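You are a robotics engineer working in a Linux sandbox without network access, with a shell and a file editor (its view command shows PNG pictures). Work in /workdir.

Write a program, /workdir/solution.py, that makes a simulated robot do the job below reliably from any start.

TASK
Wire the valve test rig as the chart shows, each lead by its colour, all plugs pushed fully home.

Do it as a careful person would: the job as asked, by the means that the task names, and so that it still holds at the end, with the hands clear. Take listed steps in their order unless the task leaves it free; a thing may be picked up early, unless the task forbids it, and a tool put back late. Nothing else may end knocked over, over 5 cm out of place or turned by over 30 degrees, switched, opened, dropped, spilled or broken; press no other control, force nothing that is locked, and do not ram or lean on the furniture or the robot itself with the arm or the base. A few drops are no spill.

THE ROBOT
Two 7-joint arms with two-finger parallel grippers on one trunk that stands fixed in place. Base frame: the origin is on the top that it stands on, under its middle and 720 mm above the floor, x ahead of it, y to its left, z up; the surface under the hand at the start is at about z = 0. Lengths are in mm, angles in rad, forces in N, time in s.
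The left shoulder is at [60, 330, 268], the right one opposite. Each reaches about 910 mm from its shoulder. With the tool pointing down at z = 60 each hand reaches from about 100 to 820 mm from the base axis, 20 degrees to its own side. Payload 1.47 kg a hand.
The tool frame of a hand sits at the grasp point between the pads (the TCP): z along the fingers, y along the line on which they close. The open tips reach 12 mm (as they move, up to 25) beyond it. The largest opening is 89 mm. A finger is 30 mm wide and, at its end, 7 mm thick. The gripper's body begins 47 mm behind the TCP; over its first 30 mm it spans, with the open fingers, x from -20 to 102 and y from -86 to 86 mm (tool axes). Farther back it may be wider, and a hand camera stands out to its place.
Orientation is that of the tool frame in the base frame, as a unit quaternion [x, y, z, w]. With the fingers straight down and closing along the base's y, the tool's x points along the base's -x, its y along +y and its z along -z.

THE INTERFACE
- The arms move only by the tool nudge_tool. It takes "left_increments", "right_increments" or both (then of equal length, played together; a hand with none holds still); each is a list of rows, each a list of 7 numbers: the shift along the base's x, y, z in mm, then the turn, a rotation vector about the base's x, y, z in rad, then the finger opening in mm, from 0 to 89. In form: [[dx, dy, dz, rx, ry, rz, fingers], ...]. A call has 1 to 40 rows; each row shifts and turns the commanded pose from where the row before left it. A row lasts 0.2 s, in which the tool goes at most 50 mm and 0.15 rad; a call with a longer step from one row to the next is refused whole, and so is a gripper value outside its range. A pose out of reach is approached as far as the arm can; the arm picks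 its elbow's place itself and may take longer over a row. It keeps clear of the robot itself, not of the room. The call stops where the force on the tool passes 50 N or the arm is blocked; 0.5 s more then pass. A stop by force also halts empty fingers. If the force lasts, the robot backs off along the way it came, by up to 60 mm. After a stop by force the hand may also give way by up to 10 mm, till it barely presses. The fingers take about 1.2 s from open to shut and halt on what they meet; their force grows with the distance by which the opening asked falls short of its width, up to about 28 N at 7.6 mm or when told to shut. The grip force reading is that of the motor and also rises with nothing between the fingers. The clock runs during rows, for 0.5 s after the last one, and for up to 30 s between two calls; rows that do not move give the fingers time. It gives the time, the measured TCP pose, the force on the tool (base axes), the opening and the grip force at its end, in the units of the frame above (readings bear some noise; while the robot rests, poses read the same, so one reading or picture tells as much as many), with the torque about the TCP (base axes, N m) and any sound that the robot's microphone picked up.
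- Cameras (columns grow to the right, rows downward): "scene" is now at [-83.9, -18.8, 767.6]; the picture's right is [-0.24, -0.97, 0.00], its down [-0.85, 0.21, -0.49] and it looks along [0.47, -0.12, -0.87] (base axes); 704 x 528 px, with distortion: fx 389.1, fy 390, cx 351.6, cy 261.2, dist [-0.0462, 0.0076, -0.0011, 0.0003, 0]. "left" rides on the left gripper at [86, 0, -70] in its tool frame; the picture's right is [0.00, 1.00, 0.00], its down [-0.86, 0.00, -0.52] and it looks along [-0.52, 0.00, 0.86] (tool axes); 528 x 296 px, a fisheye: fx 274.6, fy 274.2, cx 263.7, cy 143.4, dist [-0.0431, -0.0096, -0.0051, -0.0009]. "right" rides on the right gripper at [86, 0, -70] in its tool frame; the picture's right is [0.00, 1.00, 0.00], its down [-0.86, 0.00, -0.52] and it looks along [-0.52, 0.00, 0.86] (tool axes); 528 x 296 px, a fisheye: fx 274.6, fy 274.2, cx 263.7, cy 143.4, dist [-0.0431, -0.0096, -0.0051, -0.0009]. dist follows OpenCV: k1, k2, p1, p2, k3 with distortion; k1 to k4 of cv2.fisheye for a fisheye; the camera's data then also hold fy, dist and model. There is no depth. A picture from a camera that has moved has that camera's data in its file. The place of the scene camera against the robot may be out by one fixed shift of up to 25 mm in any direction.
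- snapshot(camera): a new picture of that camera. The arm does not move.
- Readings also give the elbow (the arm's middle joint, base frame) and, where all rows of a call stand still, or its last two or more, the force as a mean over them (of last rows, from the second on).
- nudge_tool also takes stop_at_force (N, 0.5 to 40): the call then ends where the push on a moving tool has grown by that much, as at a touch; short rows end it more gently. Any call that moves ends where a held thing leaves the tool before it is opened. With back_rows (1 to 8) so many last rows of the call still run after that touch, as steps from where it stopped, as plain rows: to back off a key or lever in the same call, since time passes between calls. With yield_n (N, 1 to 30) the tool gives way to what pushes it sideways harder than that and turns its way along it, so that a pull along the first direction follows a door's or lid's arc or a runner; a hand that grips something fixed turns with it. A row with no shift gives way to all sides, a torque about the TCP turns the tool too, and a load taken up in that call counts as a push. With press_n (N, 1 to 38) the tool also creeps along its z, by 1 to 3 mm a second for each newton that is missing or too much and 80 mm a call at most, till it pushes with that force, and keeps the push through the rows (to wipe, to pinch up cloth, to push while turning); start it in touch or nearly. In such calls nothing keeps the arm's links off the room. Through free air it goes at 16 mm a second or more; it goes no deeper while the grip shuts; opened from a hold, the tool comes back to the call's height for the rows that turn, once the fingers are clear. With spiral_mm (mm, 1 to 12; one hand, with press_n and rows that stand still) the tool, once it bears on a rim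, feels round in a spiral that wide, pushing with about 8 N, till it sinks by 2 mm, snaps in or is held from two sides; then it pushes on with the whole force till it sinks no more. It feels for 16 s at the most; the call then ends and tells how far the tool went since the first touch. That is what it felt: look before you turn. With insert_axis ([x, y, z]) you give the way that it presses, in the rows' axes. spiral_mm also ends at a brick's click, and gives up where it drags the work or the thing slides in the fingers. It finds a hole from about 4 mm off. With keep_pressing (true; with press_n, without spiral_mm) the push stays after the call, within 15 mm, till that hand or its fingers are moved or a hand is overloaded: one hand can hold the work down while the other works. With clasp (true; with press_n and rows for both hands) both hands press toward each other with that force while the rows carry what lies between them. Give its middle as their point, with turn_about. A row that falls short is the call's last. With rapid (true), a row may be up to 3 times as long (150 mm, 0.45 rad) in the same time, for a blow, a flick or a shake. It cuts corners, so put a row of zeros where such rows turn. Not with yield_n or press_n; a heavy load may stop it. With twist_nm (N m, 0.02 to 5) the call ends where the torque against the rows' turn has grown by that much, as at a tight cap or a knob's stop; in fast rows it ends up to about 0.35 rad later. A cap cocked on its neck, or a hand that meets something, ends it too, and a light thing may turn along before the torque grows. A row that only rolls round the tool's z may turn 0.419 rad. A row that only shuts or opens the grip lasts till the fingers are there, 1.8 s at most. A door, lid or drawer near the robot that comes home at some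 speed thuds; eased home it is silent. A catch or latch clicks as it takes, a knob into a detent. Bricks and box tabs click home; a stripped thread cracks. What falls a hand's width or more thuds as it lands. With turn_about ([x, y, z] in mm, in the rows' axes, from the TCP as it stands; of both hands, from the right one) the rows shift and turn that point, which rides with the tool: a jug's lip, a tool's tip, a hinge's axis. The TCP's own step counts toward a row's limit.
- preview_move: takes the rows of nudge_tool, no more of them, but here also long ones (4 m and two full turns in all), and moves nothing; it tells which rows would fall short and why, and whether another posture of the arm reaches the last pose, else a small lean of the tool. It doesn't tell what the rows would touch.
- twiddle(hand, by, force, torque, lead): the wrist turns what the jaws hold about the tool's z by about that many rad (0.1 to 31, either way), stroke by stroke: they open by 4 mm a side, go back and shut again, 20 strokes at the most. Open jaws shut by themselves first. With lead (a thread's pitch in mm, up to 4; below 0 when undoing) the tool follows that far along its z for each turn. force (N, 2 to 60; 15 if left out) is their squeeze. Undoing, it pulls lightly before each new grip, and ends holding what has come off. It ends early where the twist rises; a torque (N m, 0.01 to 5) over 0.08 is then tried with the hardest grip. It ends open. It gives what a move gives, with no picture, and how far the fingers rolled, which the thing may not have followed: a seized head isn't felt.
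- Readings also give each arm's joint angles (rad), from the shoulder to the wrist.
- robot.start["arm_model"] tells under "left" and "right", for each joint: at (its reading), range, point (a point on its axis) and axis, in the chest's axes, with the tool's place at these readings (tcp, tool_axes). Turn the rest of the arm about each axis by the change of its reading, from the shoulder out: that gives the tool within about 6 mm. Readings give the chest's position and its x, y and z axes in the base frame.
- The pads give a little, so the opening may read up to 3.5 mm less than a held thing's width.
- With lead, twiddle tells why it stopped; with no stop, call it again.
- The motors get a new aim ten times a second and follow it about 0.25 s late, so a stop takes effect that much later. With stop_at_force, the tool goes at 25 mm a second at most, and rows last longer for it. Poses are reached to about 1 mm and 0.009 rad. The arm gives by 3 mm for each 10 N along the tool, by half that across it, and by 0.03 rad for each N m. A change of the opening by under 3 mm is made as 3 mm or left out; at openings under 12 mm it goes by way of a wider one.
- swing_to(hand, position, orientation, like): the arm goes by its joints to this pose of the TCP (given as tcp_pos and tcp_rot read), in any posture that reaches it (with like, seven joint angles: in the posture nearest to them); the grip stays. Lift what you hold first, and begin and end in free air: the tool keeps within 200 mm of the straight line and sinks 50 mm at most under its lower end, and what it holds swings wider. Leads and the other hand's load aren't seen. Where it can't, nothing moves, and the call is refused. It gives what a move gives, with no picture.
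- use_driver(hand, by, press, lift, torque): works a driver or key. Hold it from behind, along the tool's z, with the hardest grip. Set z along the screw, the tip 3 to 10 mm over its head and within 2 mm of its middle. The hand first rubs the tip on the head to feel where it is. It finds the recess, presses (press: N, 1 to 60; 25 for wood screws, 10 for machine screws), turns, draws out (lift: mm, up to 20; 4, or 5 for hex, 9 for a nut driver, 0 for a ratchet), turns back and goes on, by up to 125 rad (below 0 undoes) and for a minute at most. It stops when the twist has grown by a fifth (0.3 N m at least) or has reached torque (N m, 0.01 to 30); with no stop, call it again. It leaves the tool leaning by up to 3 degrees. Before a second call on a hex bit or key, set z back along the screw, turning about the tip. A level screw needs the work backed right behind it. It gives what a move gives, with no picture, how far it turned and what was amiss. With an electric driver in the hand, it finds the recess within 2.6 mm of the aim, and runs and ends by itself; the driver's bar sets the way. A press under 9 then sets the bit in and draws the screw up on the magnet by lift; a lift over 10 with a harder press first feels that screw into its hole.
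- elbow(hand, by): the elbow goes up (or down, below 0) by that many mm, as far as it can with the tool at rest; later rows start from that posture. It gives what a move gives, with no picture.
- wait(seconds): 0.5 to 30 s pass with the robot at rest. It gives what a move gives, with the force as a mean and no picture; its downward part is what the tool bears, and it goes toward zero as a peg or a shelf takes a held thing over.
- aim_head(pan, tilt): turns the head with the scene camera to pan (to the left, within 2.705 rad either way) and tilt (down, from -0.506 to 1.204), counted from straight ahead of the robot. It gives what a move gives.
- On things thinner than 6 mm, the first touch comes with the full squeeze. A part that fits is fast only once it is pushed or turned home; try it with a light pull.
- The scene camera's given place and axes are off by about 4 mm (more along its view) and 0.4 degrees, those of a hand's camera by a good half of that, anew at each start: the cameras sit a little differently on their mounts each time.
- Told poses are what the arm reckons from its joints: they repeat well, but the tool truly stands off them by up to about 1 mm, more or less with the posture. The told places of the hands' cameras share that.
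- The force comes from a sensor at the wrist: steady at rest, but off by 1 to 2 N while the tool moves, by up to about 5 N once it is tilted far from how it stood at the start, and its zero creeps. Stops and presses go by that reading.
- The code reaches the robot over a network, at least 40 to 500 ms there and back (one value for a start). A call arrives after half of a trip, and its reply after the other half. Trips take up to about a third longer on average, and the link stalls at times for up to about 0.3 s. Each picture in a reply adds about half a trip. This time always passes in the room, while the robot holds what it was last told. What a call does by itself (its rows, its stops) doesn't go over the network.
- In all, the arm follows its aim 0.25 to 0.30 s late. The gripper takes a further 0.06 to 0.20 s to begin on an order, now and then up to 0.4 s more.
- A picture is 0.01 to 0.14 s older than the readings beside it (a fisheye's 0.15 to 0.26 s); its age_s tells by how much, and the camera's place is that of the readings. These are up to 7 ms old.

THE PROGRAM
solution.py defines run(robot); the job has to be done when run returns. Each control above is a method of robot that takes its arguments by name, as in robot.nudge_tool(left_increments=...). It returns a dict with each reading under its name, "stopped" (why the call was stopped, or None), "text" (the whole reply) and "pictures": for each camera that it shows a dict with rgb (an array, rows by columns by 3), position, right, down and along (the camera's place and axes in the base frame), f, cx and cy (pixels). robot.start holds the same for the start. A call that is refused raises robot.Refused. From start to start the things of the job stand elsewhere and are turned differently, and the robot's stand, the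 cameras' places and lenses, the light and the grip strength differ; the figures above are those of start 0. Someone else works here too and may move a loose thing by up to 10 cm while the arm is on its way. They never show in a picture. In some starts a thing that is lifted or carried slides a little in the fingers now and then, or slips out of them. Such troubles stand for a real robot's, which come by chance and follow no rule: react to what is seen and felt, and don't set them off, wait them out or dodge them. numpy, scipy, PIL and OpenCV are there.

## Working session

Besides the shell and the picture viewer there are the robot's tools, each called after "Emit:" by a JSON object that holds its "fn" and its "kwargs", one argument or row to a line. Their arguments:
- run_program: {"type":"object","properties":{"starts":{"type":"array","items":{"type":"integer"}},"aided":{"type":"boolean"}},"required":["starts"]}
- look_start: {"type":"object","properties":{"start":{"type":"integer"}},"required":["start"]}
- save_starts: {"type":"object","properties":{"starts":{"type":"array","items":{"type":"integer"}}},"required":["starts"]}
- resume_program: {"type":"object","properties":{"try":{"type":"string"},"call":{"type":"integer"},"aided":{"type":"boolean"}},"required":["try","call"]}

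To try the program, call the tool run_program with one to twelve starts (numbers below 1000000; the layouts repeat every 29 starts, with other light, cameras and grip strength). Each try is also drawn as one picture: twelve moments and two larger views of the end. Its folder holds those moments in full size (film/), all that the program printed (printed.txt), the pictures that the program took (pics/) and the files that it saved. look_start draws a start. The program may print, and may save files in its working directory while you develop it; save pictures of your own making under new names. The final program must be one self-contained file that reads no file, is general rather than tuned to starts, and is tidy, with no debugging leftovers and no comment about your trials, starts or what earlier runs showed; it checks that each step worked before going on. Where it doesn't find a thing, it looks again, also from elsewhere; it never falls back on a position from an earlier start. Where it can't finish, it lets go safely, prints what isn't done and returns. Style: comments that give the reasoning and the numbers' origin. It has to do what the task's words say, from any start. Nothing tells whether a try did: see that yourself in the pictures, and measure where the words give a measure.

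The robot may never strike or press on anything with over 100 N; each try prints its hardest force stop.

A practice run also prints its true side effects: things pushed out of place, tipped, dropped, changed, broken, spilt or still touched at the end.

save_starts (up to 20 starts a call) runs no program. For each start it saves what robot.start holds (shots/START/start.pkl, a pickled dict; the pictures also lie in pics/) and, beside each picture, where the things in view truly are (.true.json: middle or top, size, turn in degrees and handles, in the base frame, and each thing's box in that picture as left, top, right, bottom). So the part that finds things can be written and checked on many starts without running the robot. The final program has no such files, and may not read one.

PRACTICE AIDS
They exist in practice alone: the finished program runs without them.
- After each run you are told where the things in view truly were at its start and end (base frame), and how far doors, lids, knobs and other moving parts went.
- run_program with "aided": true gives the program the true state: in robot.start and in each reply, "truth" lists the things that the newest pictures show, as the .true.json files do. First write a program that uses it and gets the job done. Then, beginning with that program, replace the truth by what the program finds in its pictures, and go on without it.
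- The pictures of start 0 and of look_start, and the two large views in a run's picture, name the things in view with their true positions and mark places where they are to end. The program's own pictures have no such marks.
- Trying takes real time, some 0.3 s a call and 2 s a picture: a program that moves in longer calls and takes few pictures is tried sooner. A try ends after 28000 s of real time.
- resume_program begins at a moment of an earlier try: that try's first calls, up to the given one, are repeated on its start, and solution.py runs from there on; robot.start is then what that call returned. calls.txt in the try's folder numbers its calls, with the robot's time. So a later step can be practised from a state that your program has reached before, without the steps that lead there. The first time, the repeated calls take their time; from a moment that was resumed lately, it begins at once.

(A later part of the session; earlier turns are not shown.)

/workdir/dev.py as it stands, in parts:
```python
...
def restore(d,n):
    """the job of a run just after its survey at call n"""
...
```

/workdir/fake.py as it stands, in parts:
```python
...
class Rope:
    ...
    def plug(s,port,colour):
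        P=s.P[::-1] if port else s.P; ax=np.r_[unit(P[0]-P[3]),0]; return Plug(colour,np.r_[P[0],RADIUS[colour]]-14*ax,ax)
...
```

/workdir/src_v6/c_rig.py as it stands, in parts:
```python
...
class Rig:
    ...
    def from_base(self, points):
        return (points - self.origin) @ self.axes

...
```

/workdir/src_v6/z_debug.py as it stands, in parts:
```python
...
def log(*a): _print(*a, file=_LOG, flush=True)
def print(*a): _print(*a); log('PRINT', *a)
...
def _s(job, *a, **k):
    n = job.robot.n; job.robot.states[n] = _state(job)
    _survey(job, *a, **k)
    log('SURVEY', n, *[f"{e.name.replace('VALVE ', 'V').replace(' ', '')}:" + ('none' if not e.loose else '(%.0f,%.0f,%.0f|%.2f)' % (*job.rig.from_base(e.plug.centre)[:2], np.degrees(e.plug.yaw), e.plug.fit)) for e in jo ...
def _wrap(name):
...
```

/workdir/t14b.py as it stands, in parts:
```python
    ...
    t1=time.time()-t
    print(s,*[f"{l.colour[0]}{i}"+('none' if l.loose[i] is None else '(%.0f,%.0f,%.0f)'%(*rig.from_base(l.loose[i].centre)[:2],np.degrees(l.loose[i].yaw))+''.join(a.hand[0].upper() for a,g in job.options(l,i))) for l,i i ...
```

```bash
cd /workdir && sed -n 1,340p src/h_job.py
```

```text
# -------------------------------------------------------------------------------- the job

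ROUNDS = 72                 # twelve plugs, and five times as many moves to spare
HOVER = 75.0                # lift over the grip for looking and carrying
LOW = 25.0                  # lift for a last look; the fingertips pass over other leads here
ASTRIDE = 9.5               # an opening that passes a plug's cone but not its body
SHOULDER = 25.0             # this far back from their grip, the fingers' front meets the body's rear
HOME = 1.6                  # how well a plug's depth is known from the hand's place and the rig's
# A socket's mouth draws in a pin from 2 mm off, so probes 3 mm apart leave no gap.
PROBES = 3.0 * np.array([(0, 0, 0), (0, 1, 0), (0, -1, 0), (0, 0.5, 0.87), (0, -0.5, 0.87),
                         (0, 0.5, -0.87), (0, -0.5, -0.87)])
ROLLS = np.radians((0, -15, 15))    # the plugs are round, so the hand may lean sideways
# Points that a carried plug may go by, as the shares of its shift and of its turn done there.
BY_WAYS = ((0.5, 0.5), (0.25, 0.25), (0, 0), (1, 0), (0, 1))
# Ways to pinch a cable, as the hand's tilt and its skew to the cable. Leaning as far as its
# camera allows and turned toward the panel, the hand gets to within 30 mm of it.
PINCHES = [(0.1, 0.0), (0.56, 0.0)] + [(0.56, way * skew) for skew in (0.3, 0.5, 0.7, 0.9) for way in (1, -1)]


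def socket_tilt(name):
    """The hand leans back from the panel, more where a syringe stands over the socket."""
    return np.radians(14 if name in ("VALVE A HEAT", "VALVE B DRIVE") else 10)


class Job:
    def __init__(self, robot):
        self.robot = robot
        self.arms = [Arm(robot, hand) for hand in HANDS]
        self.rig, self.scene_mount, self.table = None, np.zeros(3), None
        self.close_views = []       # those taken since a lead was last touched
        self.ends = []
        for socket, port in CHART:
            a, b = End(socket, False), End(port, True)
            a.mate, b.mate = b, a
            self.ends += [a, b]

    # ---- getting about

    def other(self, arm):
        return self.arms[arm is self.arms[0]]

    def box_plugs(self, but=None):
        """Counts the seated plugs among the things to keep clear of."""
        self.rig.boxes = np.array([*FIXTURES, *(end.box for end in self.ends if end.seated and end is not but)])

    def plan(self, arm, waypoints, start=None, finish=None):
        """Postures for the steps along a route, or None if the hand or the arm has no room."""
        poses = steps(waypoints)
        if any(hand_gap(self.rig, pose) < -1 for pose in poses[start is not None:]):
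            return None
        return plan_postures(self.rig, arm.hand, poses, self.other(arm).home, start, finish)

    def travel(self, arm, waypoints, then=()):
        """Swings through the waypoints, in postures from which those in then can be reached."""
        here = arm.pose
        here[3] = waypoints[0][3] + wrap(here[3] - waypoints[0][3])
        chain = self.plan(arm, [here, *waypoints, *then], start=arm.joints)
        if chain is None:
            raise Setback(f"no way on for the {arm.hand} arm")
        for joints in chain[1:len(steps([here, *waypoints]))]:
            arm.swing(joints)

    def lane(self, pose, distance):
        """The pose, drawn back to at least this distance from the panel."""
        return moved(pose, -max(0, self.rig.from_base(pose[:3])[0] + distance) * self.rig.inward)

    def raised(self, pose, height):
        """A pose above another. A swing bows by up to 8 mm, so near the panel it leans away."""
        near = self.rig.from_base(pose[:3])[0] > -130
        return moved(pose, height * (Z - 0.2 * near * self.rig.inward))

    def hovering(self, grip):
        """The way down to a grip."""
        return [self.raised(grip, HOVER), self.raised(grip, LOW), grip]

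    def ways_up(self, arm, pose):
        """Routes from a pose up into free air: back from the panel, straight up, or away from the
        arm's own column."""
        def lifted(height):
            return np.r_[pose[:2], max(pose[2], height), pose[3:]]

        first = [self.lane(self.raised(pose, 103 - pose[2]), 35)] if pose[2] < 90 else []
        return [first + [top] for top in (self.lane(lifted(190), 110), self.lane(lifted(250), 60),
                                          moved(lifted(200), 90 * heading(arm.bearing(pose[:3]))))]

    def way_in(self, arm, poses):
        """Postures that lead the parked arm to the first of some poses so that it can go on
        through the rest, or None."""
        if self.plan(arm, poses[::-1]):
            for way in self.ways_up(arm, poses[0]):
                chain = self.plan(arm, poses[::-1] + way, finish=arm.home)
                if chain:
                    return chain[::-1][:len(steps(poses[:1] + way))]
        return None

    def approach(self, arm, poses):
        way = self.way_in(arm, poses)
        if way is None:
            raise NoRoom(f"no way in for the {arm.hand} arm")
        for joints in way:
            arm.swing(joints)

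    def way_home(self, arm):
        here = arm.pose
        return next(filter(None, (self.plan(arm, [here] + way, start=arm.joints, finish=arm.home)
                                  for way in [[]] + self.ways_up(arm, here))), None)

    def park(self, arm):
        """Takes the arm home: by a planned way if there is one, else back the way it came."""
        for planned in (True, False, True):
            with suppress(Setback):
                way = self.way_home(arm) if planned else None
                if way is None:
                    arm.retrace(0)
                for joints in way[1:] if way else ():
                    arm.swing(joints)
                if abs(arm.joints - arm.home).max() > 0.03:
                    arm.swing(arm.home)
                arm.trail = []
                return
        raise Setback(f"the {arm.hand} arm cannot get back")

    def settle_in(self, arm):
        """Gives an arm its home, high beside the rig: out of the other's way, looking down on
        the leads."""
        place = vec(280, self.rig.origin[1] + 400 * arm.side, 450)
        pose = (*place, arm.bearing(place) + 0.45 * arm.side, -0.35, 0)
        options, cost = rate_postures(self.rig, arm.hand, pose, tuple(self.other(arm).home))
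        if not len(options):
            raise Setback(f"no place for the {arm.hand} arm to wait")
        arm.home = options[(cost + 0.3 * ((options - arm.joints) ** 2).sum(1)).argmin()]
        self.park(arm)

    # ---- looking

    def scene_view(self):
        return View(self.robot.snapshot(camera="scene")["pictures"]["scene"], self.scene_mount)

    def look_from(self, arm, poses):
        """A list with the view from the first of some poses that the arm can reach."""
        views = []
        for pose in poses:
            if not views and self.way_in(arm, [pose]):
                with suppress(Setback):
                    self.approach(arm, [pose])
                    views.append(arm.look())
                self.park(arm)
        return views

    def prepare(self):
        """Finds the rig, parks the arms, and calibrates the cameras and the sockets' place."""
        start = self.robot.start["pictures"]
        finger_views = {arm: [arm.view(start[arm.hand])] for arm in self.arms}
        self.rig = find_rig([View(start["scene"])])
        for pan in (0.0, -0.4, 0.4):
            if self.rig is None:
                self.robot.aim_head(pan=pan, tilt=1.0)
                self.rig = find_rig([self.scene_view()])
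        if self.rig is None:
            raise Setback("the rig is not in sight")
        for arm in sorted(self.arms, key=lambda arm: arm.side * (self.rig.origin - arm.tcp)[1]):
            self.settle_in(arm)
        self.robot.aim_head(pan=0.0, tilt=1.15)
        for arm in self.arms:
            finger_views[arm].append(arm.look())
            arm.mount = calibrate_mount(finger_views[arm])
        views = [arm.view(finger_views[arm][-1].picture) for arm in self.arms]
        self.rig = find_rig(views, self.rig) or self.rig

        # Near the fingers, where they are calibrated, the hand cameras are good to 0.5 mm.
        views = []
        for arm in self.arms:
            views += self.look_from(arm, [
                np.r_[self.rig.to_base([-65, place * arm.side, 85]), self.rig.yaw, 0.2, 0]
                for place in (145, 90, 0, -90)])
            arm.set_grip(OPEN)
        self.rig = find_rig(views, self.rig) or self.rig
        self.scene_mount = scene_mount(self.scene_view().picture, self.rig)

    def survey(self, more_views=()):
        views = [self.scene_view()] + [arm.look() for arm in self.arms]
        self.table = Table(self.rig, views + self.close_views[-3:] + list(more_views))
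        for colour in RADIUS:
            match_plugs(self.table, [end for end in self.ends if end.colour == colour])
        for end in self.ends:
            if end.seated:      # from afar, only a plug that has gone altogether shows
                fit = seat_fit(self.rig, views, end)
                end.usual_fit = end.usual_fit or fit
                end.doubtful |= fit < min(0.6 * end.usual_fit, 0.28)

    def inspect(self):
        """Looks at the seated plugs from close by, a unit or half the controller at a time, and
        doubts those that are not seen flush with the panel. A tug may draw one out by less than
        a picture shows."""
        for low, high in ((150, 350), (0, 150), (-150, 0), (-350, -150)):
            ends = [end for end in self.ends if end.seated and low < end.place < high]
            place = self.rig.to_base([-45, (low + high) / 2, 150])
            views = []
            for arm in sorted(self.arms, key=lambda arm: -arm.side * place[1]):
                if ends and not views:
                    views = self.look_from(arm, [np.r_[place, self.rig.yaw + turned, 0.3, 0]
                                                 for turned in (0, 0.4, -0.4)])
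            for end in ends:
                end.doubtful = end.tugged or not (views and looks_home(self.rig, views[0], end))

    def look_around(self):
        """Nearer views: of both ends of the rig, of its middle, and beside the mast."""
        views = []
        for arm in self.arms:
            for place in (self.rig.to_base([-100, 400 * arm.side, 250]),
                          self.rig.to_base([-120, 160 * arm.side, 230]), vec(230, 110 * arm.side, 230)):
                views += self.look_from(arm, [np.r_[place, arm.bearing(place) + turned * arm.side, -0.3, 0]
                                              for turned in (0.4, 1.0, -0.4)])
        return views

    # ---- choosing

    def seat_pose(self, arm, end, roll, held=None):
        """The hand's pose with the plug home. held is the body's middle in the tool frame, if it
        is in the hand already."""
        angles = (self.rig.yaw, socket_tilt(end.name), roll)
        if held is None:
            held = CORNER + (GRIP_BACK * X + RADIUS[end.colour] * Z) @ tool_axes(0, angles[1])
        home = self.rig.socket(end.name) - BODY / 2 * self.rig.inward + arm.aim_error
        return np.r_[home - tool_axes(*angles) @ held, angles]

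    def before_socket(self, end, seat):
        """The way in to a seat: from above the neighbouring plugs, with the pin 16 mm from the panel."""
        front = moved(seat, -(PIN[end.colour] + 16) * self.rig.inward)
        return [moved(front, 35 * Z), front, seat]

    def onto_plug(self, seat):
        """The way down to a plug that may stand out of its socket: a grip 8 mm behind the usual."""
        hold = moved(seat, -8 * self.rig.inward)
        return [self.raised(hold, 35), hold]

    def carry_routes(self, end, grip, seat):
        """Routes from a grip to a seat that keep the hand off the rig and the cable slack. If
        the plug has given trouble, another distance from the panel comes first."""
        lifted, final = self.raised(grip, HOVER), self.before_socket(end, seat)
        lanes = np.roll((100, 150, 70, PIN[end.colour] + 40), len(end.tried) // 4)
        for distance, shares in product(lanes, BY_WAYS):
            route = [lifted, self.lane(lifted + np.repeat(shares, 3) * (final[0] - lifted), distance),
                     self.lane(final[0], min(distance, 100)), final[0]]
            poses = steps(route)
            span = [np.linalg.norm(fingertips(pose) - end.mate.plug.tail)
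                    for pose in [grip] + poses] if end.mate.seated else [0]
            if (max(span) < max(CABLE_SPAN, span[0] + 8)
                    and all(hand_gap(self.rig, pose) > 3 for pose in poses)):
                yield route + final[1:]

    def grips(self, end, plug, looped=False):
        """Ways to pick up a plug and plug it in, best first: arm, grip and the hand's roll at the
        socket. The plug is turned the short way from how its lead runs, unless it is looped."""
        grip = plug.grip(np.sign(end.place) * (0.6 if end.at_port else -0.6), socket_tilt(end.name))
        grip[3] -= 2 * np.pi * looped * np.sign(grip[3])
        if hand_gap(self.rig, grip) < 3:
            return
        leftward = grip[3] + self.rig.socket(end.name)[1] / 400
        arms = [arm for arm in sorted(self.arms, key=lambda arm: -arm.side * leftward)
                if self.plan(arm, self.hovering(grip))]
        for roll in ROLLS:
            for arm in arms:
                seat = self.seat_pose(arm, end, roll)
                if self.plan(arm, self.before_socket(end, seat)) and any(
                        self.way_in(arm, self.hovering(grip) + route)
                        for route in islice(self.carry_routes(end, grip, seat), 4)):
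                    yield arm, grip, roll

    def pinches(self, stretch):
        """Ways to pinch a stretch of cable, best first: arm and grip. If it is pinched askew, the
        plug had better trail behind the hand, where it is turned away from the panel."""
        found = []
        for way, arm in product((np.pi, 0), self.arms):
            for rank, (tilt, skew) in enumerate(PINCHES):
                grip = stretch.grip(stretch.yaw + way + skew, tilt)
                if (hand_gap(self.rig, grip, stretch.opening(grip)) > 2.5
                        and self.way_in(arm, self.hovering(grip))):
                    found.append((abs(skew) * (100 if way else 150) + 20 * (rank > 0), arm, grip))
                    break
        return sorted(found, key=lambda entry: entry[0])

    def handles(self, end, course):
        """The pieces of a lead by which its plug might be moved, how far behind it they are, and
        the cable that would trail."""
        if not end.awkward:
            yield Body(end.plug), 0, course[:0]
        arc = np.r_[0, np.linalg.norm(np.diff(course, axis=0), axis=1).cumsum()]
        for back in (20, 38, 58, 80, 105, 135, 170, 210):
            if back < arc[-1] - 60:
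                front, centre, rear = course[np.searchsorted(arc, back + vec(-14, 0, 14))]
                if self.table.cover(end.colour)[self.table.index(centre)] > 0.3:
                    yield Stretch(end.colour, centre, unit(front - rear)), back, course[arc < back]

    def tows(self, end, margin=16):
        """Ways to pinch a lead, that far from all others, and draw its plug to a free place where
        it can be taken: arm, grip, the piece to pinch, and the pose that lays it down."""
        plug, mate, table = end.plug, end.mate, self.table
        course = table.course(plug, mate.plug.tail if mate.plug else self.rig.socket(mate.name))
        room = table.room(plug, course)
        shifts = grid(np.arange(-232, 233, 16), np.arange(-232, 233, 16), [0])
        pull = np.linalg.norm(shifts, axis=1)
        ideas = []
        for stretch, back, trailing in self.handles(end, course):
            centre = stretch.centre
            around = room[table.index(centre + np.outer((-14, 0, 14), stretch.axis))].min()
            pinches = around > margin + 6 * (back == 0) and self.pinches(stretch)
            if not pinches:
                continue
            # Leads get wound round each other if one is drawn across another.
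            path = centre + np.linspace(0 * shifts, shifts, 24)
            crossing = (1.5 * pull * (room[table.index(path)] < 8).mean(0)
                        + 20 * (room[table.index(trailing)] < 10).sum())
            # A trailing thing swings in behind the pull along a tractrix. If the hand turns by as
            # much, the plug ends there however stiff its cable is. A short trail follows any turn.
            trail = (plug.centre - centre) * (1, 1, 0)
            askew = wrap(np.arctan2(trail[1], trail[0]) - np.arctan2(-shifts[:, 1], -shifts[:, 0]))
            swung = 2 * np.arctan(np.tan(askew / 2) * np.exp(-pull / np.linalg.norm(trail))) - askew
            for share in (1, 0.5, 0) if back < 60 else (1,):
                goals, turns = centre + shifts, turn(Z, share * swung)
                rests, axes = goals + turns @ trail, turns @ plug.axis
                free = np.min([room[table.index(points)] + spare for points, spare in (
                    (goals, 6), (rests - 14 * axes, 0), (rests, 0),
                    (rests + (BODY / 2 + PIN[end.colour]) * axes, 12))], 0)
                fine = (free > 1.5 * margin) & (pull > 25) & ((abs(askew) < 2.2) | (back < 60))
                fine &= np.minimum(self.rig.gap(rests), column_gap(rests)) > 40
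                if mate.seated:
                    fine &= np.linalg.norm(goals - mate.plug.tail, axis=1) < max(
                        CABLE_SPAN - back, np.linalg.norm(centre - mate.plug.tail))
                cost = (pull + 0.6 * back + 30 * abs(share * swung) + pinches[0][0] + crossing
                        - 3 * np.minimum(free, 40) - 10 * min(around, 20))
                ideas += [(cost[k], stretch, pinches, goals[k], share * swung[k], rests[k], axes[k])
                          for k in np.flatnonzero(fine)]

        useless = []        # resting places from which the plug could not be plugged in
        for _, stretch, pinches, goal, turned, *rest in sorted(ideas, key=lambda idea: idea[0]):
            rest = Plug(end.colour, *rest)
            if len(useless) > 20:
```

```bash
cd /workdir && sed -n 340,670p src/h_job.py; cat dev.py seq.py blk.sh mkresume.py
```

```text
            if len(useless) > 20:
                return
            if hand_gap(self.rig, rest.grip(0, socket_tilt(end.name))) < 18 or any(
                    np.linalg.norm(rest.centre - other.centre) < 35 and rest.axis @ other.axis > 0.95
                    for other in useless):
                continue
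            if not any(self.grips(end, rest)):
                useless.append(rest)
                continue
            for _, arm, grip in pinches:
                # The hand ends along the cable, so that little of the bend springs back.
                yaw = grip[3] + wrap(2 * (stretch.yaw - grip[3])) / 2 + turned
                drop = Stretch(end.colour, goal, heading(yaw)).grip(yaw, grip[4])
                if hand_gap(self.rig, drop) > 5 and self.way_in(
                        arm, self.hovering(grip) + self.tow_route(grip, drop)):
                    yield arm, grip, stretch, drop

    def tow_route(self, grip, drop):
        """The hand draws away first, and turns where it has more room."""
        halfway = np.r_[(grip[:3] + drop[:3]) / 2, grip[3:]]
        return [self.raised(pose, LOW) for pose in (grip, halfway, drop)] + [drop]

    def buries(self, end):
        """About how many loose plugs an end's cable will lie on, once it is seated. It then runs
        from before the socket toward the far part of its old course, within 25 mm or so."""
        if end.plug is None or end.mate.plug is None:
            return 0
        x, y, _ = self.rig.from_base(0.3 * end.plug.centre + 0.7 * end.mate.plug.centre)
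        near, far = self.rig.to_base([[-70, end.place, 7], [min(x, -150), y, 7]])
        return sum(ramp(segment_distance(other.plug.centre, near, near + 170 * unit(far - near)), 55, 20)
                   for other in self.ends if other.loose and other not in (end, end.mate))

    def to_do(self):
        """Open ends in the order of work: the controller first, and no cable onto a loose plug.
        Else its sockets are filled from the outside in and the ports from the inside out, so
        that no cable hangs before an empty socket."""
        return sorted((end for end in self.ends if not end.seated), key=lambda end: (
            len(end.tried) // 3, end.at_port, round(2 * self.buries(end)),
            abs(end.place) * (1 if end.at_port else -1)))

    def moves(self, thorough):
        """What can be done next, best first: action, end, arm, grip, the action's other arguments."""
        for end, roll in product((end for end in self.ends if end.doubtful), ROLLS):
            self.box_plugs(but=end)
            for arm in sorted(self.arms, key=lambda arm: -arm.side * self.rig.socket(end.name)[1]):
                seat = self.seat_pose(arm, end, roll)
                if self.way_in(arm, self.onto_plug(seat) + [seat]):
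                    yield self.press, end, arm, seat
        self.box_plugs()
        ends = [end for end in self.to_do() if end.loose]
        for end in ends:    # what is stuck by the panel comes out before other leads close it in
            if (self.rig.gap(end.plug.centre) < 80 and (end.mate.seated or not end.at_port)
                    and len(end.tried) < 3 and not any(self.grips(end, end.plug))):
                yield from ((self.tow, end, *way) for way in self.tows(end))
        for end in ends:
            if not end.awkward:
                yield from ((self.connect, end, *way) for way in self.grips(end, end.plug))
            yield from ((self.tow, end, *way) for way in self.tows(end))
        for looped, end in product((False, True), ends):
            yield from ((self.connect, end, *way) for way in self.grips(end, end.plug, looped))
        for end in self.to_do():    # in a tight spot, or out of sight under other leads
            if end.loose or thorough and end.plug is not None:
                yield from ((self.tow, end, *way) for way in self.tows(end, 6))

    def next_move(self, thorough=False):
        """The best move that does not begin with a grip which has failed twice."""
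        for move in self.moves(thorough):
            end, grip = move[1], move[3]
            if sum(np.linalg.norm((grip - old)[:3]) < 8 and abs(wrap(grip[3] - old[3])) < 0.3
                   for old in end.tried) < 2:
                return move
        return None

    # ---- doing

    def touch_down(self, arm, pose):
        """Lowers the fingertips until they touch, and tells how far above the pose that was."""
        arm.go(moved(pose, -4 * Z), step=2, stop_at_force=3)
        return arm.tcp[2] - pose[2]

    def locate(self, arm, piece, grip, view, reach):
        """A piece of a lead and the grip for it, as a close view gives them."""
        piece = piece.find_again(view, reach)
        if piece is None:
            raise Setback("the lead is not where it was seen")
        grip = piece.grip(*grip[3:5])
        gap = hand_gap(self.rig, grip, arm.grip)
        if gap < -1.5:
            raise NoRoom("no room for the fingers")
        return piece, moved(grip, min(gap - 1.5, 0) * self.rig.inward)  # the opening has 3 mm to spare

    def hover(self, arm, piece, grip, then):
        """Goes above a piece, in a posture from which the poses in then can be reached, and looks."""
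        arm.set_grip(piece.opening(grip))
        self.approach(arm, self.hovering(grip) + then)
        arm.free_force = arm.force
        self.close_views.append(arm.look())
        return self.locate(arm, piece, grip, self.close_views[-1], 27)

    def come_near(self, arm, piece, grip, then):
        self.travel(arm, [self.raised(grip, LOW)], [grip] + then)
        piece, grip = self.locate(arm, piece, grip, arm.look(), 9)
        self.close_views = []
        return piece, grip

    def land(self, arm, pose):
        arm.go(moved(pose, min(arm.tcp[2] - pose[2], 18) * Z), step=3, stop_at_force=4)
        if self.touch_down(arm, pose) > 2.5:
            raise NoRoom("a finger came down on something")

    def comb(self, arm, plug, grip, ahead, opening):
        """Brings the fingers down ahead of a plug, where there is room, and draws them back along
        the table on both sides of it. They push away what lay in their place."""
        front = moved(grip, ahead * plug.axis)
        arm.set_grip(opening)
        arm.go(moved(front, LOW * Z), step=8, stop_at_force=4)
        self.land(arm, front)
        arm.nudge(1.5 * Z)
        arm.set_grip(OPEN)
        arm.nudge(-ahead * plug.axis, step=4, stop_at_force=6)
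        return self.locate(arm, plug, grip, arm.look(), 12)

    def take(self, arm, piece, grip):
        self.land(arm, grip)
        opening = arm.grip
        arm.set_grip(SHUT)
        arm.taken_at = len(arm.trail)
        if not piece.fills(arm.opening):
            arm.set_grip(opening)
            raise NoRoom("the fingers did not take hold cleanly")

    def lift(self, arm, piece):
        arm.nudge(LOW * Z, step=8, stop_at_force=8)
        arm.check_slack()
        if arm.stopped or not piece.fills(arm.opening):
            raise Setback("the lead did not come up")

    def tow(self, end, arm, grip, stretch, drop):
        """Draws a plug along by its cable."""
        stretch, grip = self.hover(arm, stretch, grip, self.tow_route(grip, drop))
        stretch, grip = self.come_near(arm, stretch, grip, self.tow_route(grip, drop))
        self.take(arm, stretch, grip)
        self.lift(arm, stretch)
        self.travel(arm, self.tow_route(grip, drop)[1:-1], [drop])
        if not stretch.fills(arm.opening):
            raise Setback("the cable slipped out")
        self.touch_down(arm, moved(drop, 6 * Z))
        arm.set_grip(stretch.opening(drop))

    def push(self, arm, seat, pin, entered=False):
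        """Pushes the held plug toward its seat. Tells how deep its pin got, and whether it
        snapped home. The push bends the wrist, and a plug pushed askew jams: so each step gives
        way to the side force and turns the hand straight again, and a plug that sticks is rocked
        about the socket's mouth. Nose up comes first, since a lead that lay across something is
        gripped nose down."""
        inward, across, rest = self.rig.inward, self.rig.axes[:, 1], arm.force
        mouth = fingertips(seat) + (GRIP_BACK + BODY / 2) * inward + 7 * Z
        rocks = list(np.radians((2.5, 2.5, 2.5, -4, -3.5, -2.5, 2.5)))
        aim, spun, goal, since_snap, stuck = arm.tcp.copy(), np.zeros(3), seat.copy(), -1, False
        for count in range(40):
            push = (rest - arm.force) @ inward
            depth = pin + (fingertips(arm.pose) - fingertips(seat)) @ inward
            since_snap += since_snap >= 0 or (count > 0 and "snap" in arm.heard)
            # The catch takes up to 2 mm before the end, so two steps follow the snap. The pads
            # slip from about 35 N on.
            if since_snap == 2 or push > (34 if entered or depth > 1.7 else 11) or depth > pin + 4:
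                break
            stuck |= push > 27
            rock = rocks.pop(0) if stuck and rocks and since_snap < 0 else 0.0
            ahead = np.clip((27 - push) / 2, -1, 2.7) if rock else 2.7 if count else 5.0
            shift = (ahead * inward + 0.3 * (arm.force - rest + push * inward)
                     + rock * np.cross(arm.tcp - mouth, across))
            spin = 0.6 * arm.spin_to(goal)
            aim, spun, goal[4] = aim + shift, spun + spin, goal[4] + rock
            arm.nudge(shift, spin - rock * across, still=2)
        arm.nudge(arm.tcp - aim, -spun, still=2)
        return depth, since_snap >= 0

    def shove(self, arm, seat):
        """Pushes a plug that hangs in its socket from behind, with the fingers astride its cone,
        where they cannot slip. Its tail droops, so they lift it until it runs straight. Tells
        how far from home they ended; below zero they met nothing."""
        inward, home = self.rig.inward, moved(seat, -SHOULDER * self.rig.inward)
        for force in (24, 40):
            arm.go(moved(home, -10 * inward), step=6, stop_at_force=8)
            arm.set_grip(ASTRIDE)
            rest, aim, spun = arm.force, arm.tcp.copy(), np.zeros(3)
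            for _ in range(30):
                push, short = (rest - arm.force) @ inward, (home[:3] - arm.tcp) @ inward
                if short < -5 or short < HOME and push > 20 or arm.tcp[2] > seat[2] + 3.5:
                    break
                shift = np.clip((force - push) / 2, -2, 2.7) * inward + (push > force - 8) * Z
                spin = 0.6 * arm.spin_to(seat)
                aim, spun = aim + shift, spun + spin
                arm.nudge(shift, spin, still=2)
            arm.nudge(arm.tcp - aim - 2 * inward, -spun)
            if short < HOME:
                break
        arm.set_grip(OPEN)
        return short

    def insert(self, arm, end, seat):
        """Feels the pin into its socket, pushes the plug home and lets go. Otherwise the hand
        ends with the plug where it began."""
        inward, pin = self.rig.inward, PIN[end.colour]
        front = moved(seat, -(pin + 15) * inward)
        arm.go(front, step=12)
        arm.go(moved(seat, -(pin + 6) * inward), step=3, stop_at_force=5)
        for probe in PROBES if not arm.stopped else ():
            arm.go(moved(seat, self.rig.axes @ probe - (pin + 3.5) * inward), still=2)
            depth, home = self.push(arm, seat, pin)
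            if home:
                arm.aim_error += 0.5 * np.clip(fingertips(arm.pose) - fingertips(seat), -2, 2)
                arm.set_grip(OPEN)
                return
            if depth > max(pin - 7, 3.5):       # deep enough to hang there by itself
                arm.set_grip(OPEN)
                short = self.shove(arm, self.seat_pose(arm, end, seat[5]))
                if -2.5 < short < HOME:
                    return
                arm.go(moved(seat, -max(short, 0) * inward), step=6, stop_at_force=8)
                arm.set_grip(SHUT)
            if depth > 1.7:
                break
            arm.nudge(-3 * inward)
        arm.go(front, step=4)
        arm.nudge(35 * Z, step=12)
        raise Setback("the plug did not go into its socket")

    def mark(self, end, seated):
        end.seated, end.usual_fit = seated, None
        end.loose = end.doubtful = end.tugged = False
        end.plug = Plug(end.colour, self.rig.socket(end.name) - BODY / 2 * self.rig.inward, self.rig.inward)
        self.box_plugs()

    def connect(self, end, arm, grip, roll):
        """Picks up a loose plug and plugs it in."""
        route = next(route for route in self.carry_routes(end, grip, self.seat_pose(arm, end, roll))
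                     if self.way_in(arm, self.hovering(grip) + route))
        end.plug, grip = self.hover(arm, end.plug, grip, route)
        pinned = end.plug.pinned(self.close_views[-1])
        landings = [(ahead, opening) for ahead, opening in end.plug.landings(self.close_views[-1])
                    if not ahead or hand_gap(self.rig, moved(grip, ahead * end.plug.axis)) > 3]
        if not (landings or end.awkward):
            raise NoRoom("no room for the fingers")
        end.plug, grip = self.come_near(arm, end.plug, grip, route)
        if landings and landings[0][0]:
            end.plug, grip = self.comb(arm, end.plug, grip, *landings[0])
        self.take(arm, end.plug, grip)
        seat = self.seat_pose(arm, end, roll, (end.plug.centre - arm.tcp) @ arm.axes * (1, 0, 1))
        back = 3 * Z - (PIN[end.colour] + 12) * end.plug.axis
        if pinned and hand_gap(self.rig, moved(grip, back)) > 0:    # else the pin would hook that lead
            arm.nudge(back, step=6, stop_at_force=6)
        self.lift(arm, end.plug)
        self.travel(arm, [self.raised(grip, HOVER)] + route[1:-2], self.before_socket(end, seat))
        if not end.plug.fills(arm.opening):
            raise Setback("the plug slipped out")
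        self.insert(arm, end, seat)
        self.mark(end, True)
        arm.nudge(LOW * Z, step=12)

    def press(self, end, arm, seat):
        """Takes a plug that may have come loose and pushes it home, or finds that it has left its
        socket. While the plug keeps going in, the fingers take hold anew."""
        way, pin = self.onto_plug(seat), PIN[end.colour]
        arm.set_grip(OPEN)
        self.approach(arm, way + [seat])
        for _ in range(4):
            arm.go(way[1], step=5, stop_at_force=6)
            if arm.stopped:
                break
            arm.set_grip(SHUT)
            self.mark(end, end.plug.fills(arm.opening))
            depth = self.push(arm, seat, pin, entered=True)[0] if end.seated else 0
            arm.set_grip(OPEN)
            if depth < pin:
                break
        arm.nudge(LOW * Z, step=12)

    def let_go(self, arm):
        """Puts what the hand still holds back where it came from, and parks the arm."""
        if arm.loaded:
            with suppress(Setback):
                arm.retrace(arm.taken_at)
            self.touch_down(arm, grip_pose(fingertips(arm.pose), *arm.pose[3:]))
        if arm.grip == SHUT:
            arm.set_grip(OPEN)
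        if fingertips(arm.pose)[2] < LOW - 5:
            arm.nudge(LOW * Z, step=12)
        self.park(arm)

    def work(self):
        inspected = False
        for _ in range(ROUNDS):
            self.survey()
            move = self.next_move()
            if move is None and self.to_do():
                self.survey(self.look_around())
                move = self.next_move(thorough=True)
            if move is None and not inspected:
                self.inspect()
                move, inspected = self.next_move(), True
            if move is None:
                return
            action, end, arm, grip, *arguments = move
            end.tried.append(grip)
            inspected = False
            try:
                action(end, arm, grip, *arguments)
            except Setback as setback:
                print(f"{end.name}: {setback}")
                end.awkward |= isinstance(setback, NoRoom)
                for other in self.ends:
                    other.tugged |= other.seated and isinstance(setback, Snag)
            self.let_go(arm)


def run(robot):
    job = Job(robot)
    try:
        job.prepare()
        job.work()
    except (Setback, robot.Refused) as reason:
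        print("Stopped:", reason)
    missing = [end.name for end in job.ends if end.doubtful or not end.seated]
    print("Not known to be home: " + ", ".join(missing) if missing else "All twelve plugs are home.")
import pickle,glob,json,sys,time
for f in sorted(glob.glob('/workdir/src/[a-w]_*.py')): exec(compile(open(f).read(),f,'exec'))
np.set_printoptions(precision=2,suppress=True,linewidth=190)
def hand_of(r,h): return np.array(r[h+'_tcp_pos']),Rotation.from_quat(r[h+'_tcp_rot']).as_matrix(),r[h+'_opening']
def load12(s):
    D=pickle.load(open(f'/workdir/runs/012_start{s}/views.pkl','rb')); st=pickle.load(open(f'/workdir/shots/{s}/start.pkl','rb'))
    M={'scene':np.zeros(3)}
    for h in HANDS:
        M[h]=calibrate_mount([View(st['pictures'][h],hand=hand_of(st,h))]+[View(v['pic'],hand=hand_of(v['r'],h)) for v in D if v['cam']==h and v['tag']=='park'])
    V={(v['tag'],v['cam']):View(v['pic'],M[v['cam']],None if v['cam']=='scene' else hand_of(v['r'],v['cam'])) for v in D}
    T={(t['name'].split()[0],tuple(t['centre'])) for v in D for t in v['truth'] if 'plug' in t['name']}
    return V,M,T
def painted(v):
    p=v.paint
    im=p['red'][...,None]*vec(255,0,0)+p['teal'][...,None]*vec(0,200,255)+p['yellow'][...,None]*vec(255,255,0)+p['black'][...,None]*vec(255,255,255)+p['mat'][...,None]*vec(0,60,0)+(1-v.clear)[...,None]*vec(70,0,70)
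    return np.clip(im,0,255).astype('u1')
def save(name,im): cv2.imwrite('/workdir/v/'+name,np.ascontiguousarray(im[...,::-1]))
def load_run(d):
    M=pickle.load(open(d+'/meta.pkl','rb')); fs=[f for f in sorted(glob.glob(d+'/pics/*.png'),key=lambda f:int(f.split('/')[-1].split('_')[0])) if '/000_' not in f]
    info=M['info']; out={}
    for m,f in zip(M['meta'],fs):
        assert f.endswith(m['cam']+'.png'),(f,m['cam'])
        m['file']=f; out[m['n']]=m
    def view(n):
        m=out[n]; pic=dict(m['pic'],rgb=cv2.imread(m['file'])[...,::-1].copy())
        return View(pic,info[m['cam']],None if m['cam']=='scene' else hand_of(m['r'],m['cam']))
    return Rig(*info['rig']),out,view
def bright(im,g=.7): im=np.array(im,float); return (255*np.clip(im/np.percentile(im,99.7),0,1)**g).astype('u1')
def tile(ims,cols):
    ims=list(ims)
    while len(ims)%cols: ims.append(np.zeros_like(ims[0]))
    return np.vstack([np.hstack(ims[i:i+cols]) for i in range(0,len(ims),cols)])
def label(im,t): im=np.ascontiguousarray(im); cv2.putText(im,str(t),(3,13),0,.45,(255,255,0),1,cv2.LINE_AA); return im
def log_states(d):
    """(n, who, hand, pose, joints, other joints, line) of each motion"""
    import re
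    out=[]; last={}
    for l in open(d+'/log.txt'):
        m=re.match(r'(\d+) t\d+ (\S+) ([lr]) .*-> \[([^\]]*)\] \[([^\]]*)\].* q4 (\S+) q7 (\S+)',l)
        if not m or 'aim_h' in l: continue
        h=HANDS[m[3]=='r']; p=np.array(m[4].split(),float); e=np.radians(np.array(m[5].split(),float)); pose=np.r_[p,e[0],-e[2],e[1]]
        Q=postures(h,p,tool_axes(*pose[3:]),0.01); Q=Q[abs(Q[:,4])<2.2]
        if not len(Q): continue
        c=abs(Q[:,6]-float(m[7]))+abs(Q[:,3]-float(m[6]))+(0.02*abs(Q-last[h]).sum(1) if h in last else 0.02*abs(Q[:,[0,2,4]]).sum(1)); last[h]=Q[c.argmin()]
        out.append((int(m[1]),m[2],h,pose,last[h],last.get(HANDS[h=='left']),l))
    return out
class Stub:
    class Refused(Exception): pass
def restore(d,n):
    """the job of a run just after its survey at call n"""
    M=pickle.load(open(d+'/meta.pkl','rb')); st=M['states'][n]; rig,P,view=load_run(d)
    rb=Stub(); rb.start=pickle.load(open('/workdir/shots/0/start.pkl','rb')); job=Job(rb); job.rig,job.scene_mount=Rig(*st['rig']),st['scene']
    for e,x in zip(job.ends,st['ends']):
        vars(e).update({k:v for k,v in x.items() if k in vars(e)}); e.plug=x['plug'] and Plug(*x['plug'])
    job.rig.boxes=np.array([*FIXTURES,*(e.box for e in job.ends if e.seated)])
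    for a,k in zip(job.arms,(2,3)):
        a.read({**rb.start,**P[n+2*k-1]['r']}); a.mount=st[a.hand]; a.grip=OPEN; a.aim_error=st['aim'][k-2]; a.home=st['home'][k-2]
    job.table=Table(job.rig,[view(n+k) for k in (1,3,5)])
    for c in RADIUS: match_plugs(job.table,[e for e in job.ends if e.colour==c])
    return job
def end_of(job,name): return [e for e in job.ends if e.name==name][0]
def top_view(rig,v,x0=-330,x1=20,y0=-560,y1=560,s=2):
    P=rig.to_base(grid(np.arange(x1,x0,-s),np.arange(y1,y0,-s),[3])); im=sample(np.asarray(v.picture['rgb']),v.project(P)); return im.reshape(len(np.arange(x1,x0,-s)),-1,3)
def story(d,upto=10**6,pick=None,cols=2,name='a.png'):
    rig,M,view=load_run(d); L=[l for l in open(d+'/log.txt') if l.startswith(('SURVEY','DO'))]; ims=[]
    for l,nx in zip(L,L[1:]+['']):
        if l.startswith('SURVEY') and int(l.split()[1])<=upto:
            n=int(l.split()[1]); ims.append(label(bright(top_view(rig,view(n+1))),f"{n} "+(nx.split(' socket')[0].split(' ',2)[2] if nx.startswith('DO') else '')))
    save(name,tile(ims if pick is None else [ims[k] for k in pick],cols))
import sys,re
for d in sys.argv[1:]:
    out=[]
    for l in open(d+'/log.txt'):
        if l.startswith('DO'):
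            m=re.match(r'DO (\d+) (\w+) (\w+) (.*?) socket',l); out.append(f"{m[1]}:{m[2][0]}{'B' if 'BODY' in l else ''}{m[3][0].upper()}-{m[4].replace('VALVE ','V').replace(' ','').replace('CAMERA','C').replace('LIGHTPOWER','LP')}")
        elif l.startswith('PRINT') and ':' in l and out:
            t=l.split(': ',1)[1]; out[-1]+='!'+next((k for w,k in (('no room','room'),('came down','down'),('held up','HELD'),('snagged','SNAG'),('not where','lost'),('cleanly','hold'),('no way','way'),('did not go','INSERT'),('slipped','SLIP'),('come up','UP')) if w in t),t.strip())
    print(d[5:],len(out),' '.join(out[:48]),'\n')
#!/bin/bash
# blk.sh RUN N [pattern] : the log block of one action
awk "/^DO $2 /{f=1} /^SURVEY/{f=0} f" runs/$1/log.txt | grep -E "${3:-.}" | sed -E 's/ Q [-0-9.,]+//; s/ t[0-9]+ / /; s/\[ +/[/g; s/  +/ /g; s/stopped in row [0-9]+ \((left|right) hand\)/STOP/' | cut -c1-${W:-170}
import pickle,sys
st=pickle.load(open(f'runs/{sys.argv[1]}/meta.pkl','rb'))['states'][int(sys.argv[2])]
open('solution.py','a').write(f"\nRESUME = {pickle.dumps(st)!r}\n")
```

```bash
cd /workdir && for d in runs/030_start*; do echo $d $(grep -m1 SURVEY $d/log.txt | cut -c1-330); done; ls runs/030_start130; head -c 2500 runs/030_start130/*.txt | head -80
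```

```text
runs/030_start116 SURVEY 35 HEATA:(-59,89,-93|0.92) TRIGGER:(-81,-99,96|0.82) DRIVEB:(-128,-58,86|0.69) LIGHT:(-155,81,-96|0.79) DRIVEA:(-227,59,-91|0.74) HEATB:(-263,60,90|0.96) VAHEAT:(-40,443,88|0.95) VBHEAT:(-260,-296,-89|0.91) VADRIVE:(-221,416,90|0.80) VBDRIVE:(-150,-416,-94|0.87) LIGHTPOWER:(-112,432,83|0.86) CAMERATRIGGER:(-45,-452,-81|0.
runs/030_start117 SURVEY 35 HEATA:(-91,60,-94|0.92) TRIGGER:(-53,-122,98|0.82) DRIVEB:(-119,-100,91|0.82) LIGHT:(-145,75,-74|0.74) DRIVEA:(-339,-32,-106|0.78) HEATB:(-181,-31,78|0.94) VAHEAT:(-67,412,85|0.96) VBHEAT:(-246,-381,-101|0.88) VADRIVE:(-238,309,74|0.79) VBDRIVE:(-114,-457,-89|0.89) LIGHTPOWER:(-237,417,104|0.83) CAMERATRIGGER:(6,-471,-
runs/030_start118 SURVEY 34 HEATA:(-64,44,-91|0.90) TRIGGER:(-41,-119,101|0.82) DRIVEB:(-125,-89,91|0.78) LIGHT:(-136,44,-86|0.77) DRIVEA:(-308,-37,-105|0.80) HEATB:(-224,-73,97|0.94) VAHEAT:(-45,397,86|0.95) VBHEAT:(-178,-425,-81|0.90) VADRIVE:(-214,307,75|0.91) VBDRIVE:(-124,-446,-89|0.87) LIGHTPOWER:(-161,398,94|0.84) CAMERATRIGGER:(26,-466,-7
runs/030_start119 SURVEY 34 HEATA:(-45,62,-85|0.89) TRIGGER:(-59,-86,91|0.71) DRIVEB:(-253,61,90|0.77) LIGHT:(-127,82,-79|0.75) DRIVEA:(-216,73,-83|0.82) HEATB:(-123,-33,81|0.87) VAHEAT:(-78,414,94|0.96) VBHEAT:(-175,-385,-97|0.90) VADRIVE:(-262,426,99|0.84) VBDRIVE:(-254,-303,-89|0.83) LIGHTPOWER:(-194,428,101|0.86) CAMERATRIGGER:(-55,-444,-88|0
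runs/030_start121 SURVEY 34 HEATA:(-89,28,-90|0.95) TRIGGER:(-60,-95,75|0.76) DRIVEB:(-253,4,107|0.73) LIGHT:(-161,-25,-90|0.77) DRIVEA:(-169,118,-89|0.82) HEATB:(-173,-141,105|0.93) VAHEAT:(-75,382,89|0.96) VBHEAT:(-82,-488,-75|0.92) VADRIVE:(-169,472,91|0.85) VBDRIVE:(-148,-340,-76|0.76) LIGHTPOWER:(-149,330,88|0.82) CAMERATRIGGER:(-152,-442,-1
runs/030_start122 SURVEY 34 HEATA:(-64,44,-93|0.89) TRIGGER:(-45,-92,99|0.73) DRIVEB:(-133,-102,87|0.77) LIGHT:(-120,64,-86|0.74) DRIVEA:(-257,-31,-92|0.58) HEATB:none VAHEAT:(-49,400,87|0.96) VBHEAT:(-243,-305,-76|0.93) VADRIVE:(-226,323,84|0.76) VBDRIVE:(-144,-456,-92|0.83) LIGHTPOWER:(-148,416,94|0.82) CAMERATRIGGER:(10,-443,-76|0.61)
runs/030_start123 SURVEY 36 HEATA:(-54,9,-90|0.92) TRIGGER:(-110,48,98|0.73) DRIVEB:(-148,-56,96|0.72) LIGHT:(-231,-7,-106|0.80) DRIVEA:(-273,33,-96|0.73) HEATB:(-159,65,81|0.94) VAHEAT:(-41,362,87|0.96) VBHEAT:(-198,-289,-97|0.91) VADRIVE:(-242,389,86|0.81) VBDRIVE:(-109,-412,-84|0.80) LIGHTPOWER:(-124,330,72|0.85) CAMERATRIGGER:(-70,-306,-83|0.
runs/030_start124 SURVEY 34 HEATA:(-72,110,-95|0.88) TRIGGER:(-40,-61,88|0.71) DRIVEB:(-146,-95,91|0.73) LIGHT:(-145,-4,-106|0.73) DRIVEA:(-199,79,-90|0.76) HEATB:(-279,-65,107|0.92) VAHEAT:(-28,463,83|0.93) VBHEAT:(-172,-404,-72|0.96) VADRIVE:(-198,435,91|0.87) VBDRIVE:(-122,-452,-86|0.90) LIGHTPOWER:(-40,335,72|0.76) CAMERATRIGGER:(-50,-413,-91
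runs/030_start126 SURVEY 45 HEATA:(-36,111,-88|0.92) TRIGGER:(-157,-9,84|0.82) DRIVEB:(-90,-145,101|0.76) LIGHT:(-108,75,-86|0.75) DRIVEA:(-179,109,-92|0.81) HEATB:(-102,-20,75|0.94) VAHEAT:(-38,465,91|0.96) VBHEAT:(-192,-366,-104|0.88) VADRIVE:(-170,465,87|0.82) VBDRIVE:(-22,-498,-79|0.85) LIGHTPOWER:(-126,429,93|0.82) CAMERATRIGGER:(-144,-370,-
runs/030_start127 SURVEY 36 HEATA:(-33,72,-87|0.90) TRIGGER:(-56,-111,102|0.77) DRIVEB:(-137,-67,79|0.69) LIGHT:(-157,71,-91|0.80) DRIVEA:(-81,143,-91|0.81) HEATB:(-89,37,69|0.91) VAHEAT:(-49,427,91|0.95) VBHEAT:(-213,-296,-112|0.91) VADRIVE:(-78,499,89|0.79) VBDRIVE:(-231,-409,-106|0.86) LIGHTPOWER:(-140,426,86|0.77) CAMERATRIGGER:(30,-453,-71|0
runs/030_start128 SURVEY 34 HEATA:(-41,102,-95|0.85) TRIGGER:(-155,23,90|0.78) DRIVEB:(-105,-59,86|0.76) LIGHT:(-108,100,-84|0.77) DRIVEA:(-280,-6,-84|0.76) HEATB:(-202,55,79|0.93) VAHEAT:(-7,455,85|0.89) VBHEAT:(-272,-292,-102|0.89) VADRIVE:(-300,349,92|0.84) VBDRIVE:(-118,-414,-92|0.83) LIGHTPOWER:(-139,451,94|0.86) CAMERATRIGGER:(-157,-336,-91
runs/030_start130 SURVEY 34 HEATA:(-166,72,89|0.95) TRIGGER:(-89,-96,93|0.76) DRIVEB:(-234,-70,101|0.79) LIGHT:(-94,58,-99|0.78) DRIVEA:(-221,95,-93|0.78) HEATB:(-140,-44,-96|0.77) VAHEAT:(-86,305,80|0.96) VBHEAT:(-162,-282,-89|0.93) VADRIVE:(-197,451,86|0.84) VBDRIVE:(-148,-416,-76|0.93) LIGHTPOWER:(-39,405,81|0.83) CAMERATRIGGER:(-70,-450,-86|0
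calls.txt
film
film.png
log.txt
meta.pkl
pics
printed.txt
solution.py
==> runs/030_start130/calls.txt <==
1 2.1 s swing_to
2 3.9 s swing_to
3 5.3 s aim_head
4 6.3 s nudge_tool
5 6.6 s snapshot
6 7.8 s nudge_tool
7 8.0 s snapshot
8 10.0 s swing_to
9 11.7 s swing_to
10 12.8 s swing_to
11 14.2 s swing_to
12 15.4 s swing_to
13 16.4 s nudge_tool
14 16.6 s snapshot
15 17.9 s swing_to
16 19.4 s swing_to
17 20.5 s swing_to
18 22.2 s swing_to
19 23.9 s swing_to
20 25.9 s nudge_tool
21 27.6 s swing_to
22 29.4 s swing_to
23 30.6 s swing_to
24 31.8 s swing_to
25 32.9 s swing_to
26 33.9 s nudge_tool
27 34.2 s snapshot
28 35.4 s swing_to
29 36.7 s swing_to
30 37.9 s swing_to
31 39.6 s swing_to
32 41.3 s swing_to
33 43.3 s nudge_tool
34 43.6 s snapshot
35 44.1 s snapshot
36 45.2 s nudge_tool
37 45.5 s snapshot
38 46.6 s nudge_tool
39 46.9 s snapshot
40 54.1 s swing_to
41 56.3 s swing_to
42 57.4 s swing_to
43 58.5 s swing_to
44 59.5 s nudge_tool
45 59.7 s snapshot
46 61.1 s swing_to
47 62.1 s nudge_tool
48 62.4 s snapshot
49 63.9 s nudge_tool
50 66.9 s nudge_tool
51 68.5 s nudge_tool
52 70.2 s nudge_tool
53 71.3 s swing_to
54 72.3 s swing_to
55 73.5 s swing_to
56 74.7 s swing_to
57 75.9 s swing_to
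58 77.2 s swing_to
59 78.6 s swing_to
60 80.1 s swing_to
61 81.1 s swing_to
62 82.1 s swing_to
63 83.1 s swing_to
64 84.5 s nudge_tool
65 86.1 s nudge_tool
66 87.5 s nudge_tool
67 88.8 s nudge_tool
68 90.2 s nudge_tool
69 91.6 s nudge_tool
70 93.0 s nudge_tool
71 94.3 s nudge_tool
72 95.7 s nudge_tool
73 97.1 s nudge_tool
74 98.5 s nudge_tool
75 99.9 s nudge_tool
76 101.3 s nudge_tool
77 102.7 s nudge_tool
78 104.1 s nudge_tool
79 105.4 s nudge_tool
```

```bash
cd /workdir && cat > t70.py <<'E'
from dev import *
for d in sorted(glob.glob('runs/030_start*')):
    n=int([l for l in open(d+'/log.txt') if l.startswith('SURVEY')][0].split()[1])
    job=restore(d,n)
    print(d[5:],*[f"{e.name.replace('VALVE ', 'V').replace(' ', '')}:" + ('none' if not e.loose else '(%.0f,%.0f,%.0f)' % (*job.rig.from_base(e.plug.centre)[:2], np.degrees(e.plug.yaw))) for e in job.ends if e.colour in('red','black')],flush=True)
E
python3 t70.py
```

```text
030_start116 DRIVEA:(-227,59,-91) VADRIVE:(-221,416,90) DRIVEB:(-128,-58,86) VBDRIVE:(-150,-416,-94) HEATA:(-59,89,-93) VAHEAT:(-40,443,88) HEATB:(-263,60,90) VBHEAT:(-260,-296,-89)
030_start117 DRIVEA:(-339,-32,-106) VADRIVE:(-238,309,74) DRIVEB:(-119,-100,91) VBDRIVE:(-114,-457,-89) HEATA:(-91,60,-94) VAHEAT:(-67,412,85) HEATB:(-181,-31,78) VBHEAT:(-246,-381,-101)
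030_start118 DRIVEA:(-308,-37,-105) VADRIVE:(-214,307,75) DRIVEB:(-125,-89,91) VBDRIVE:(-124,-446,-89) HEATA:(-64,44,-91) VAHEAT:(-45,397,86) HEATB:(-224,-73,97) VBHEAT:(-178,-425,-81)
030_start119 DRIVEA:(-216,73,-83) VADRIVE:(-262,426,99) DRIVEB:(-253,61,90) VBDRIVE:(-254,-303,-89) HEATA:(-45,62,-85) VAHEAT:(-78,414,94) HEATB:(-123,-33,81) VBHEAT:(-175,-385,-97)
030_start121 DRIVEA:(-169,118,-89) VADRIVE:(-169,472,91) DRIVEB:(-253,4,107) VBDRIVE:(-148,-340,-76) HEATA:(-89,28,-90) VAHEAT:(-75,382,89) HEATB:(-173,-141,105) VBHEAT:(-82,-488,-75)
030_start122 DRIVEA:(-257,-31,-92) VADRIVE:(-226,323,84) DRIVEB:(-133,-102,87) VBDRIVE:(-144,-456,-92) HEATA:(-64,44,-93) VAHEAT:(-49,400,87) HEATB:none VBHEAT:(-243,-305,-76)
030_start123 DRIVEA:(-273,33,-96) VADRIVE:(-242,389,86) DRIVEB:(-148,-56,96) VBDRIVE:(-109,-412,-84) HEATA:(-54,9,-90) VAHEAT:(-41,362,87) HEATB:(-159,65,81) VBHEAT:(-198,-289,-97)
030_start124 DRIVEA:(-199,79,-90) VADRIVE:(-198,435,91) DRIVEB:(-146,-95,91) VBDRIVE:(-122,-452,-86) HEATA:(-72,110,-95) VAHEAT:(-28,463,83) HEATB:(-279,-65,107) VBHEAT:(-172,-404,-72)
030_start126 DRIVEA:(-179,109,-92) VADRIVE:(-170,465,87) DRIVEB:(-90,-145,101) VBDRIVE:(-22,-498,-79) HEATA:(-36,111,-88) VAHEAT:(-38,465,91) HEATB:(-102,-20,75) VBHEAT:(-192,-366,-104)
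030_start127 DRIVEA:(-81,143,-91) VADRIVE:(-78,499,89) DRIVEB:(-137,-67,79) VBDRIVE:(-231,-409,-106) HEATA:(-33,72,-87) VAHEAT:(-49,427,91) HEATB:(-89,37,69) VBHEAT:(-213,-296,-112)
030_start128 DRIVEA:(-280,-6,-84) VADRIVE:(-300,349,92) DRIVEB:(-105,-59,86) VBDRIVE:(-118,-414,-92) HEATA:(-41,102,-95) VAHEAT:(-7,455,85) HEATB:(-202,55,79) VBHEAT:(-272,-292,-102)
030_start130 DRIVEA:(-221,95,-93) VADRIVE:(-197,451,86) DRIVEB:(-234,-70,101) VBDRIVE:(-148,-416,-76) HEATA:(-140,-44,-96) VAHEAT:(-86,305,80) HEATB:(-166,72,89) VBHEAT:(-162,-282,-89)
```

```bash
cd /workdir && echo "ROUNDS = 32" >> src/z_debug.py && ./mk.sh
```

```text
1759 solution.py
```

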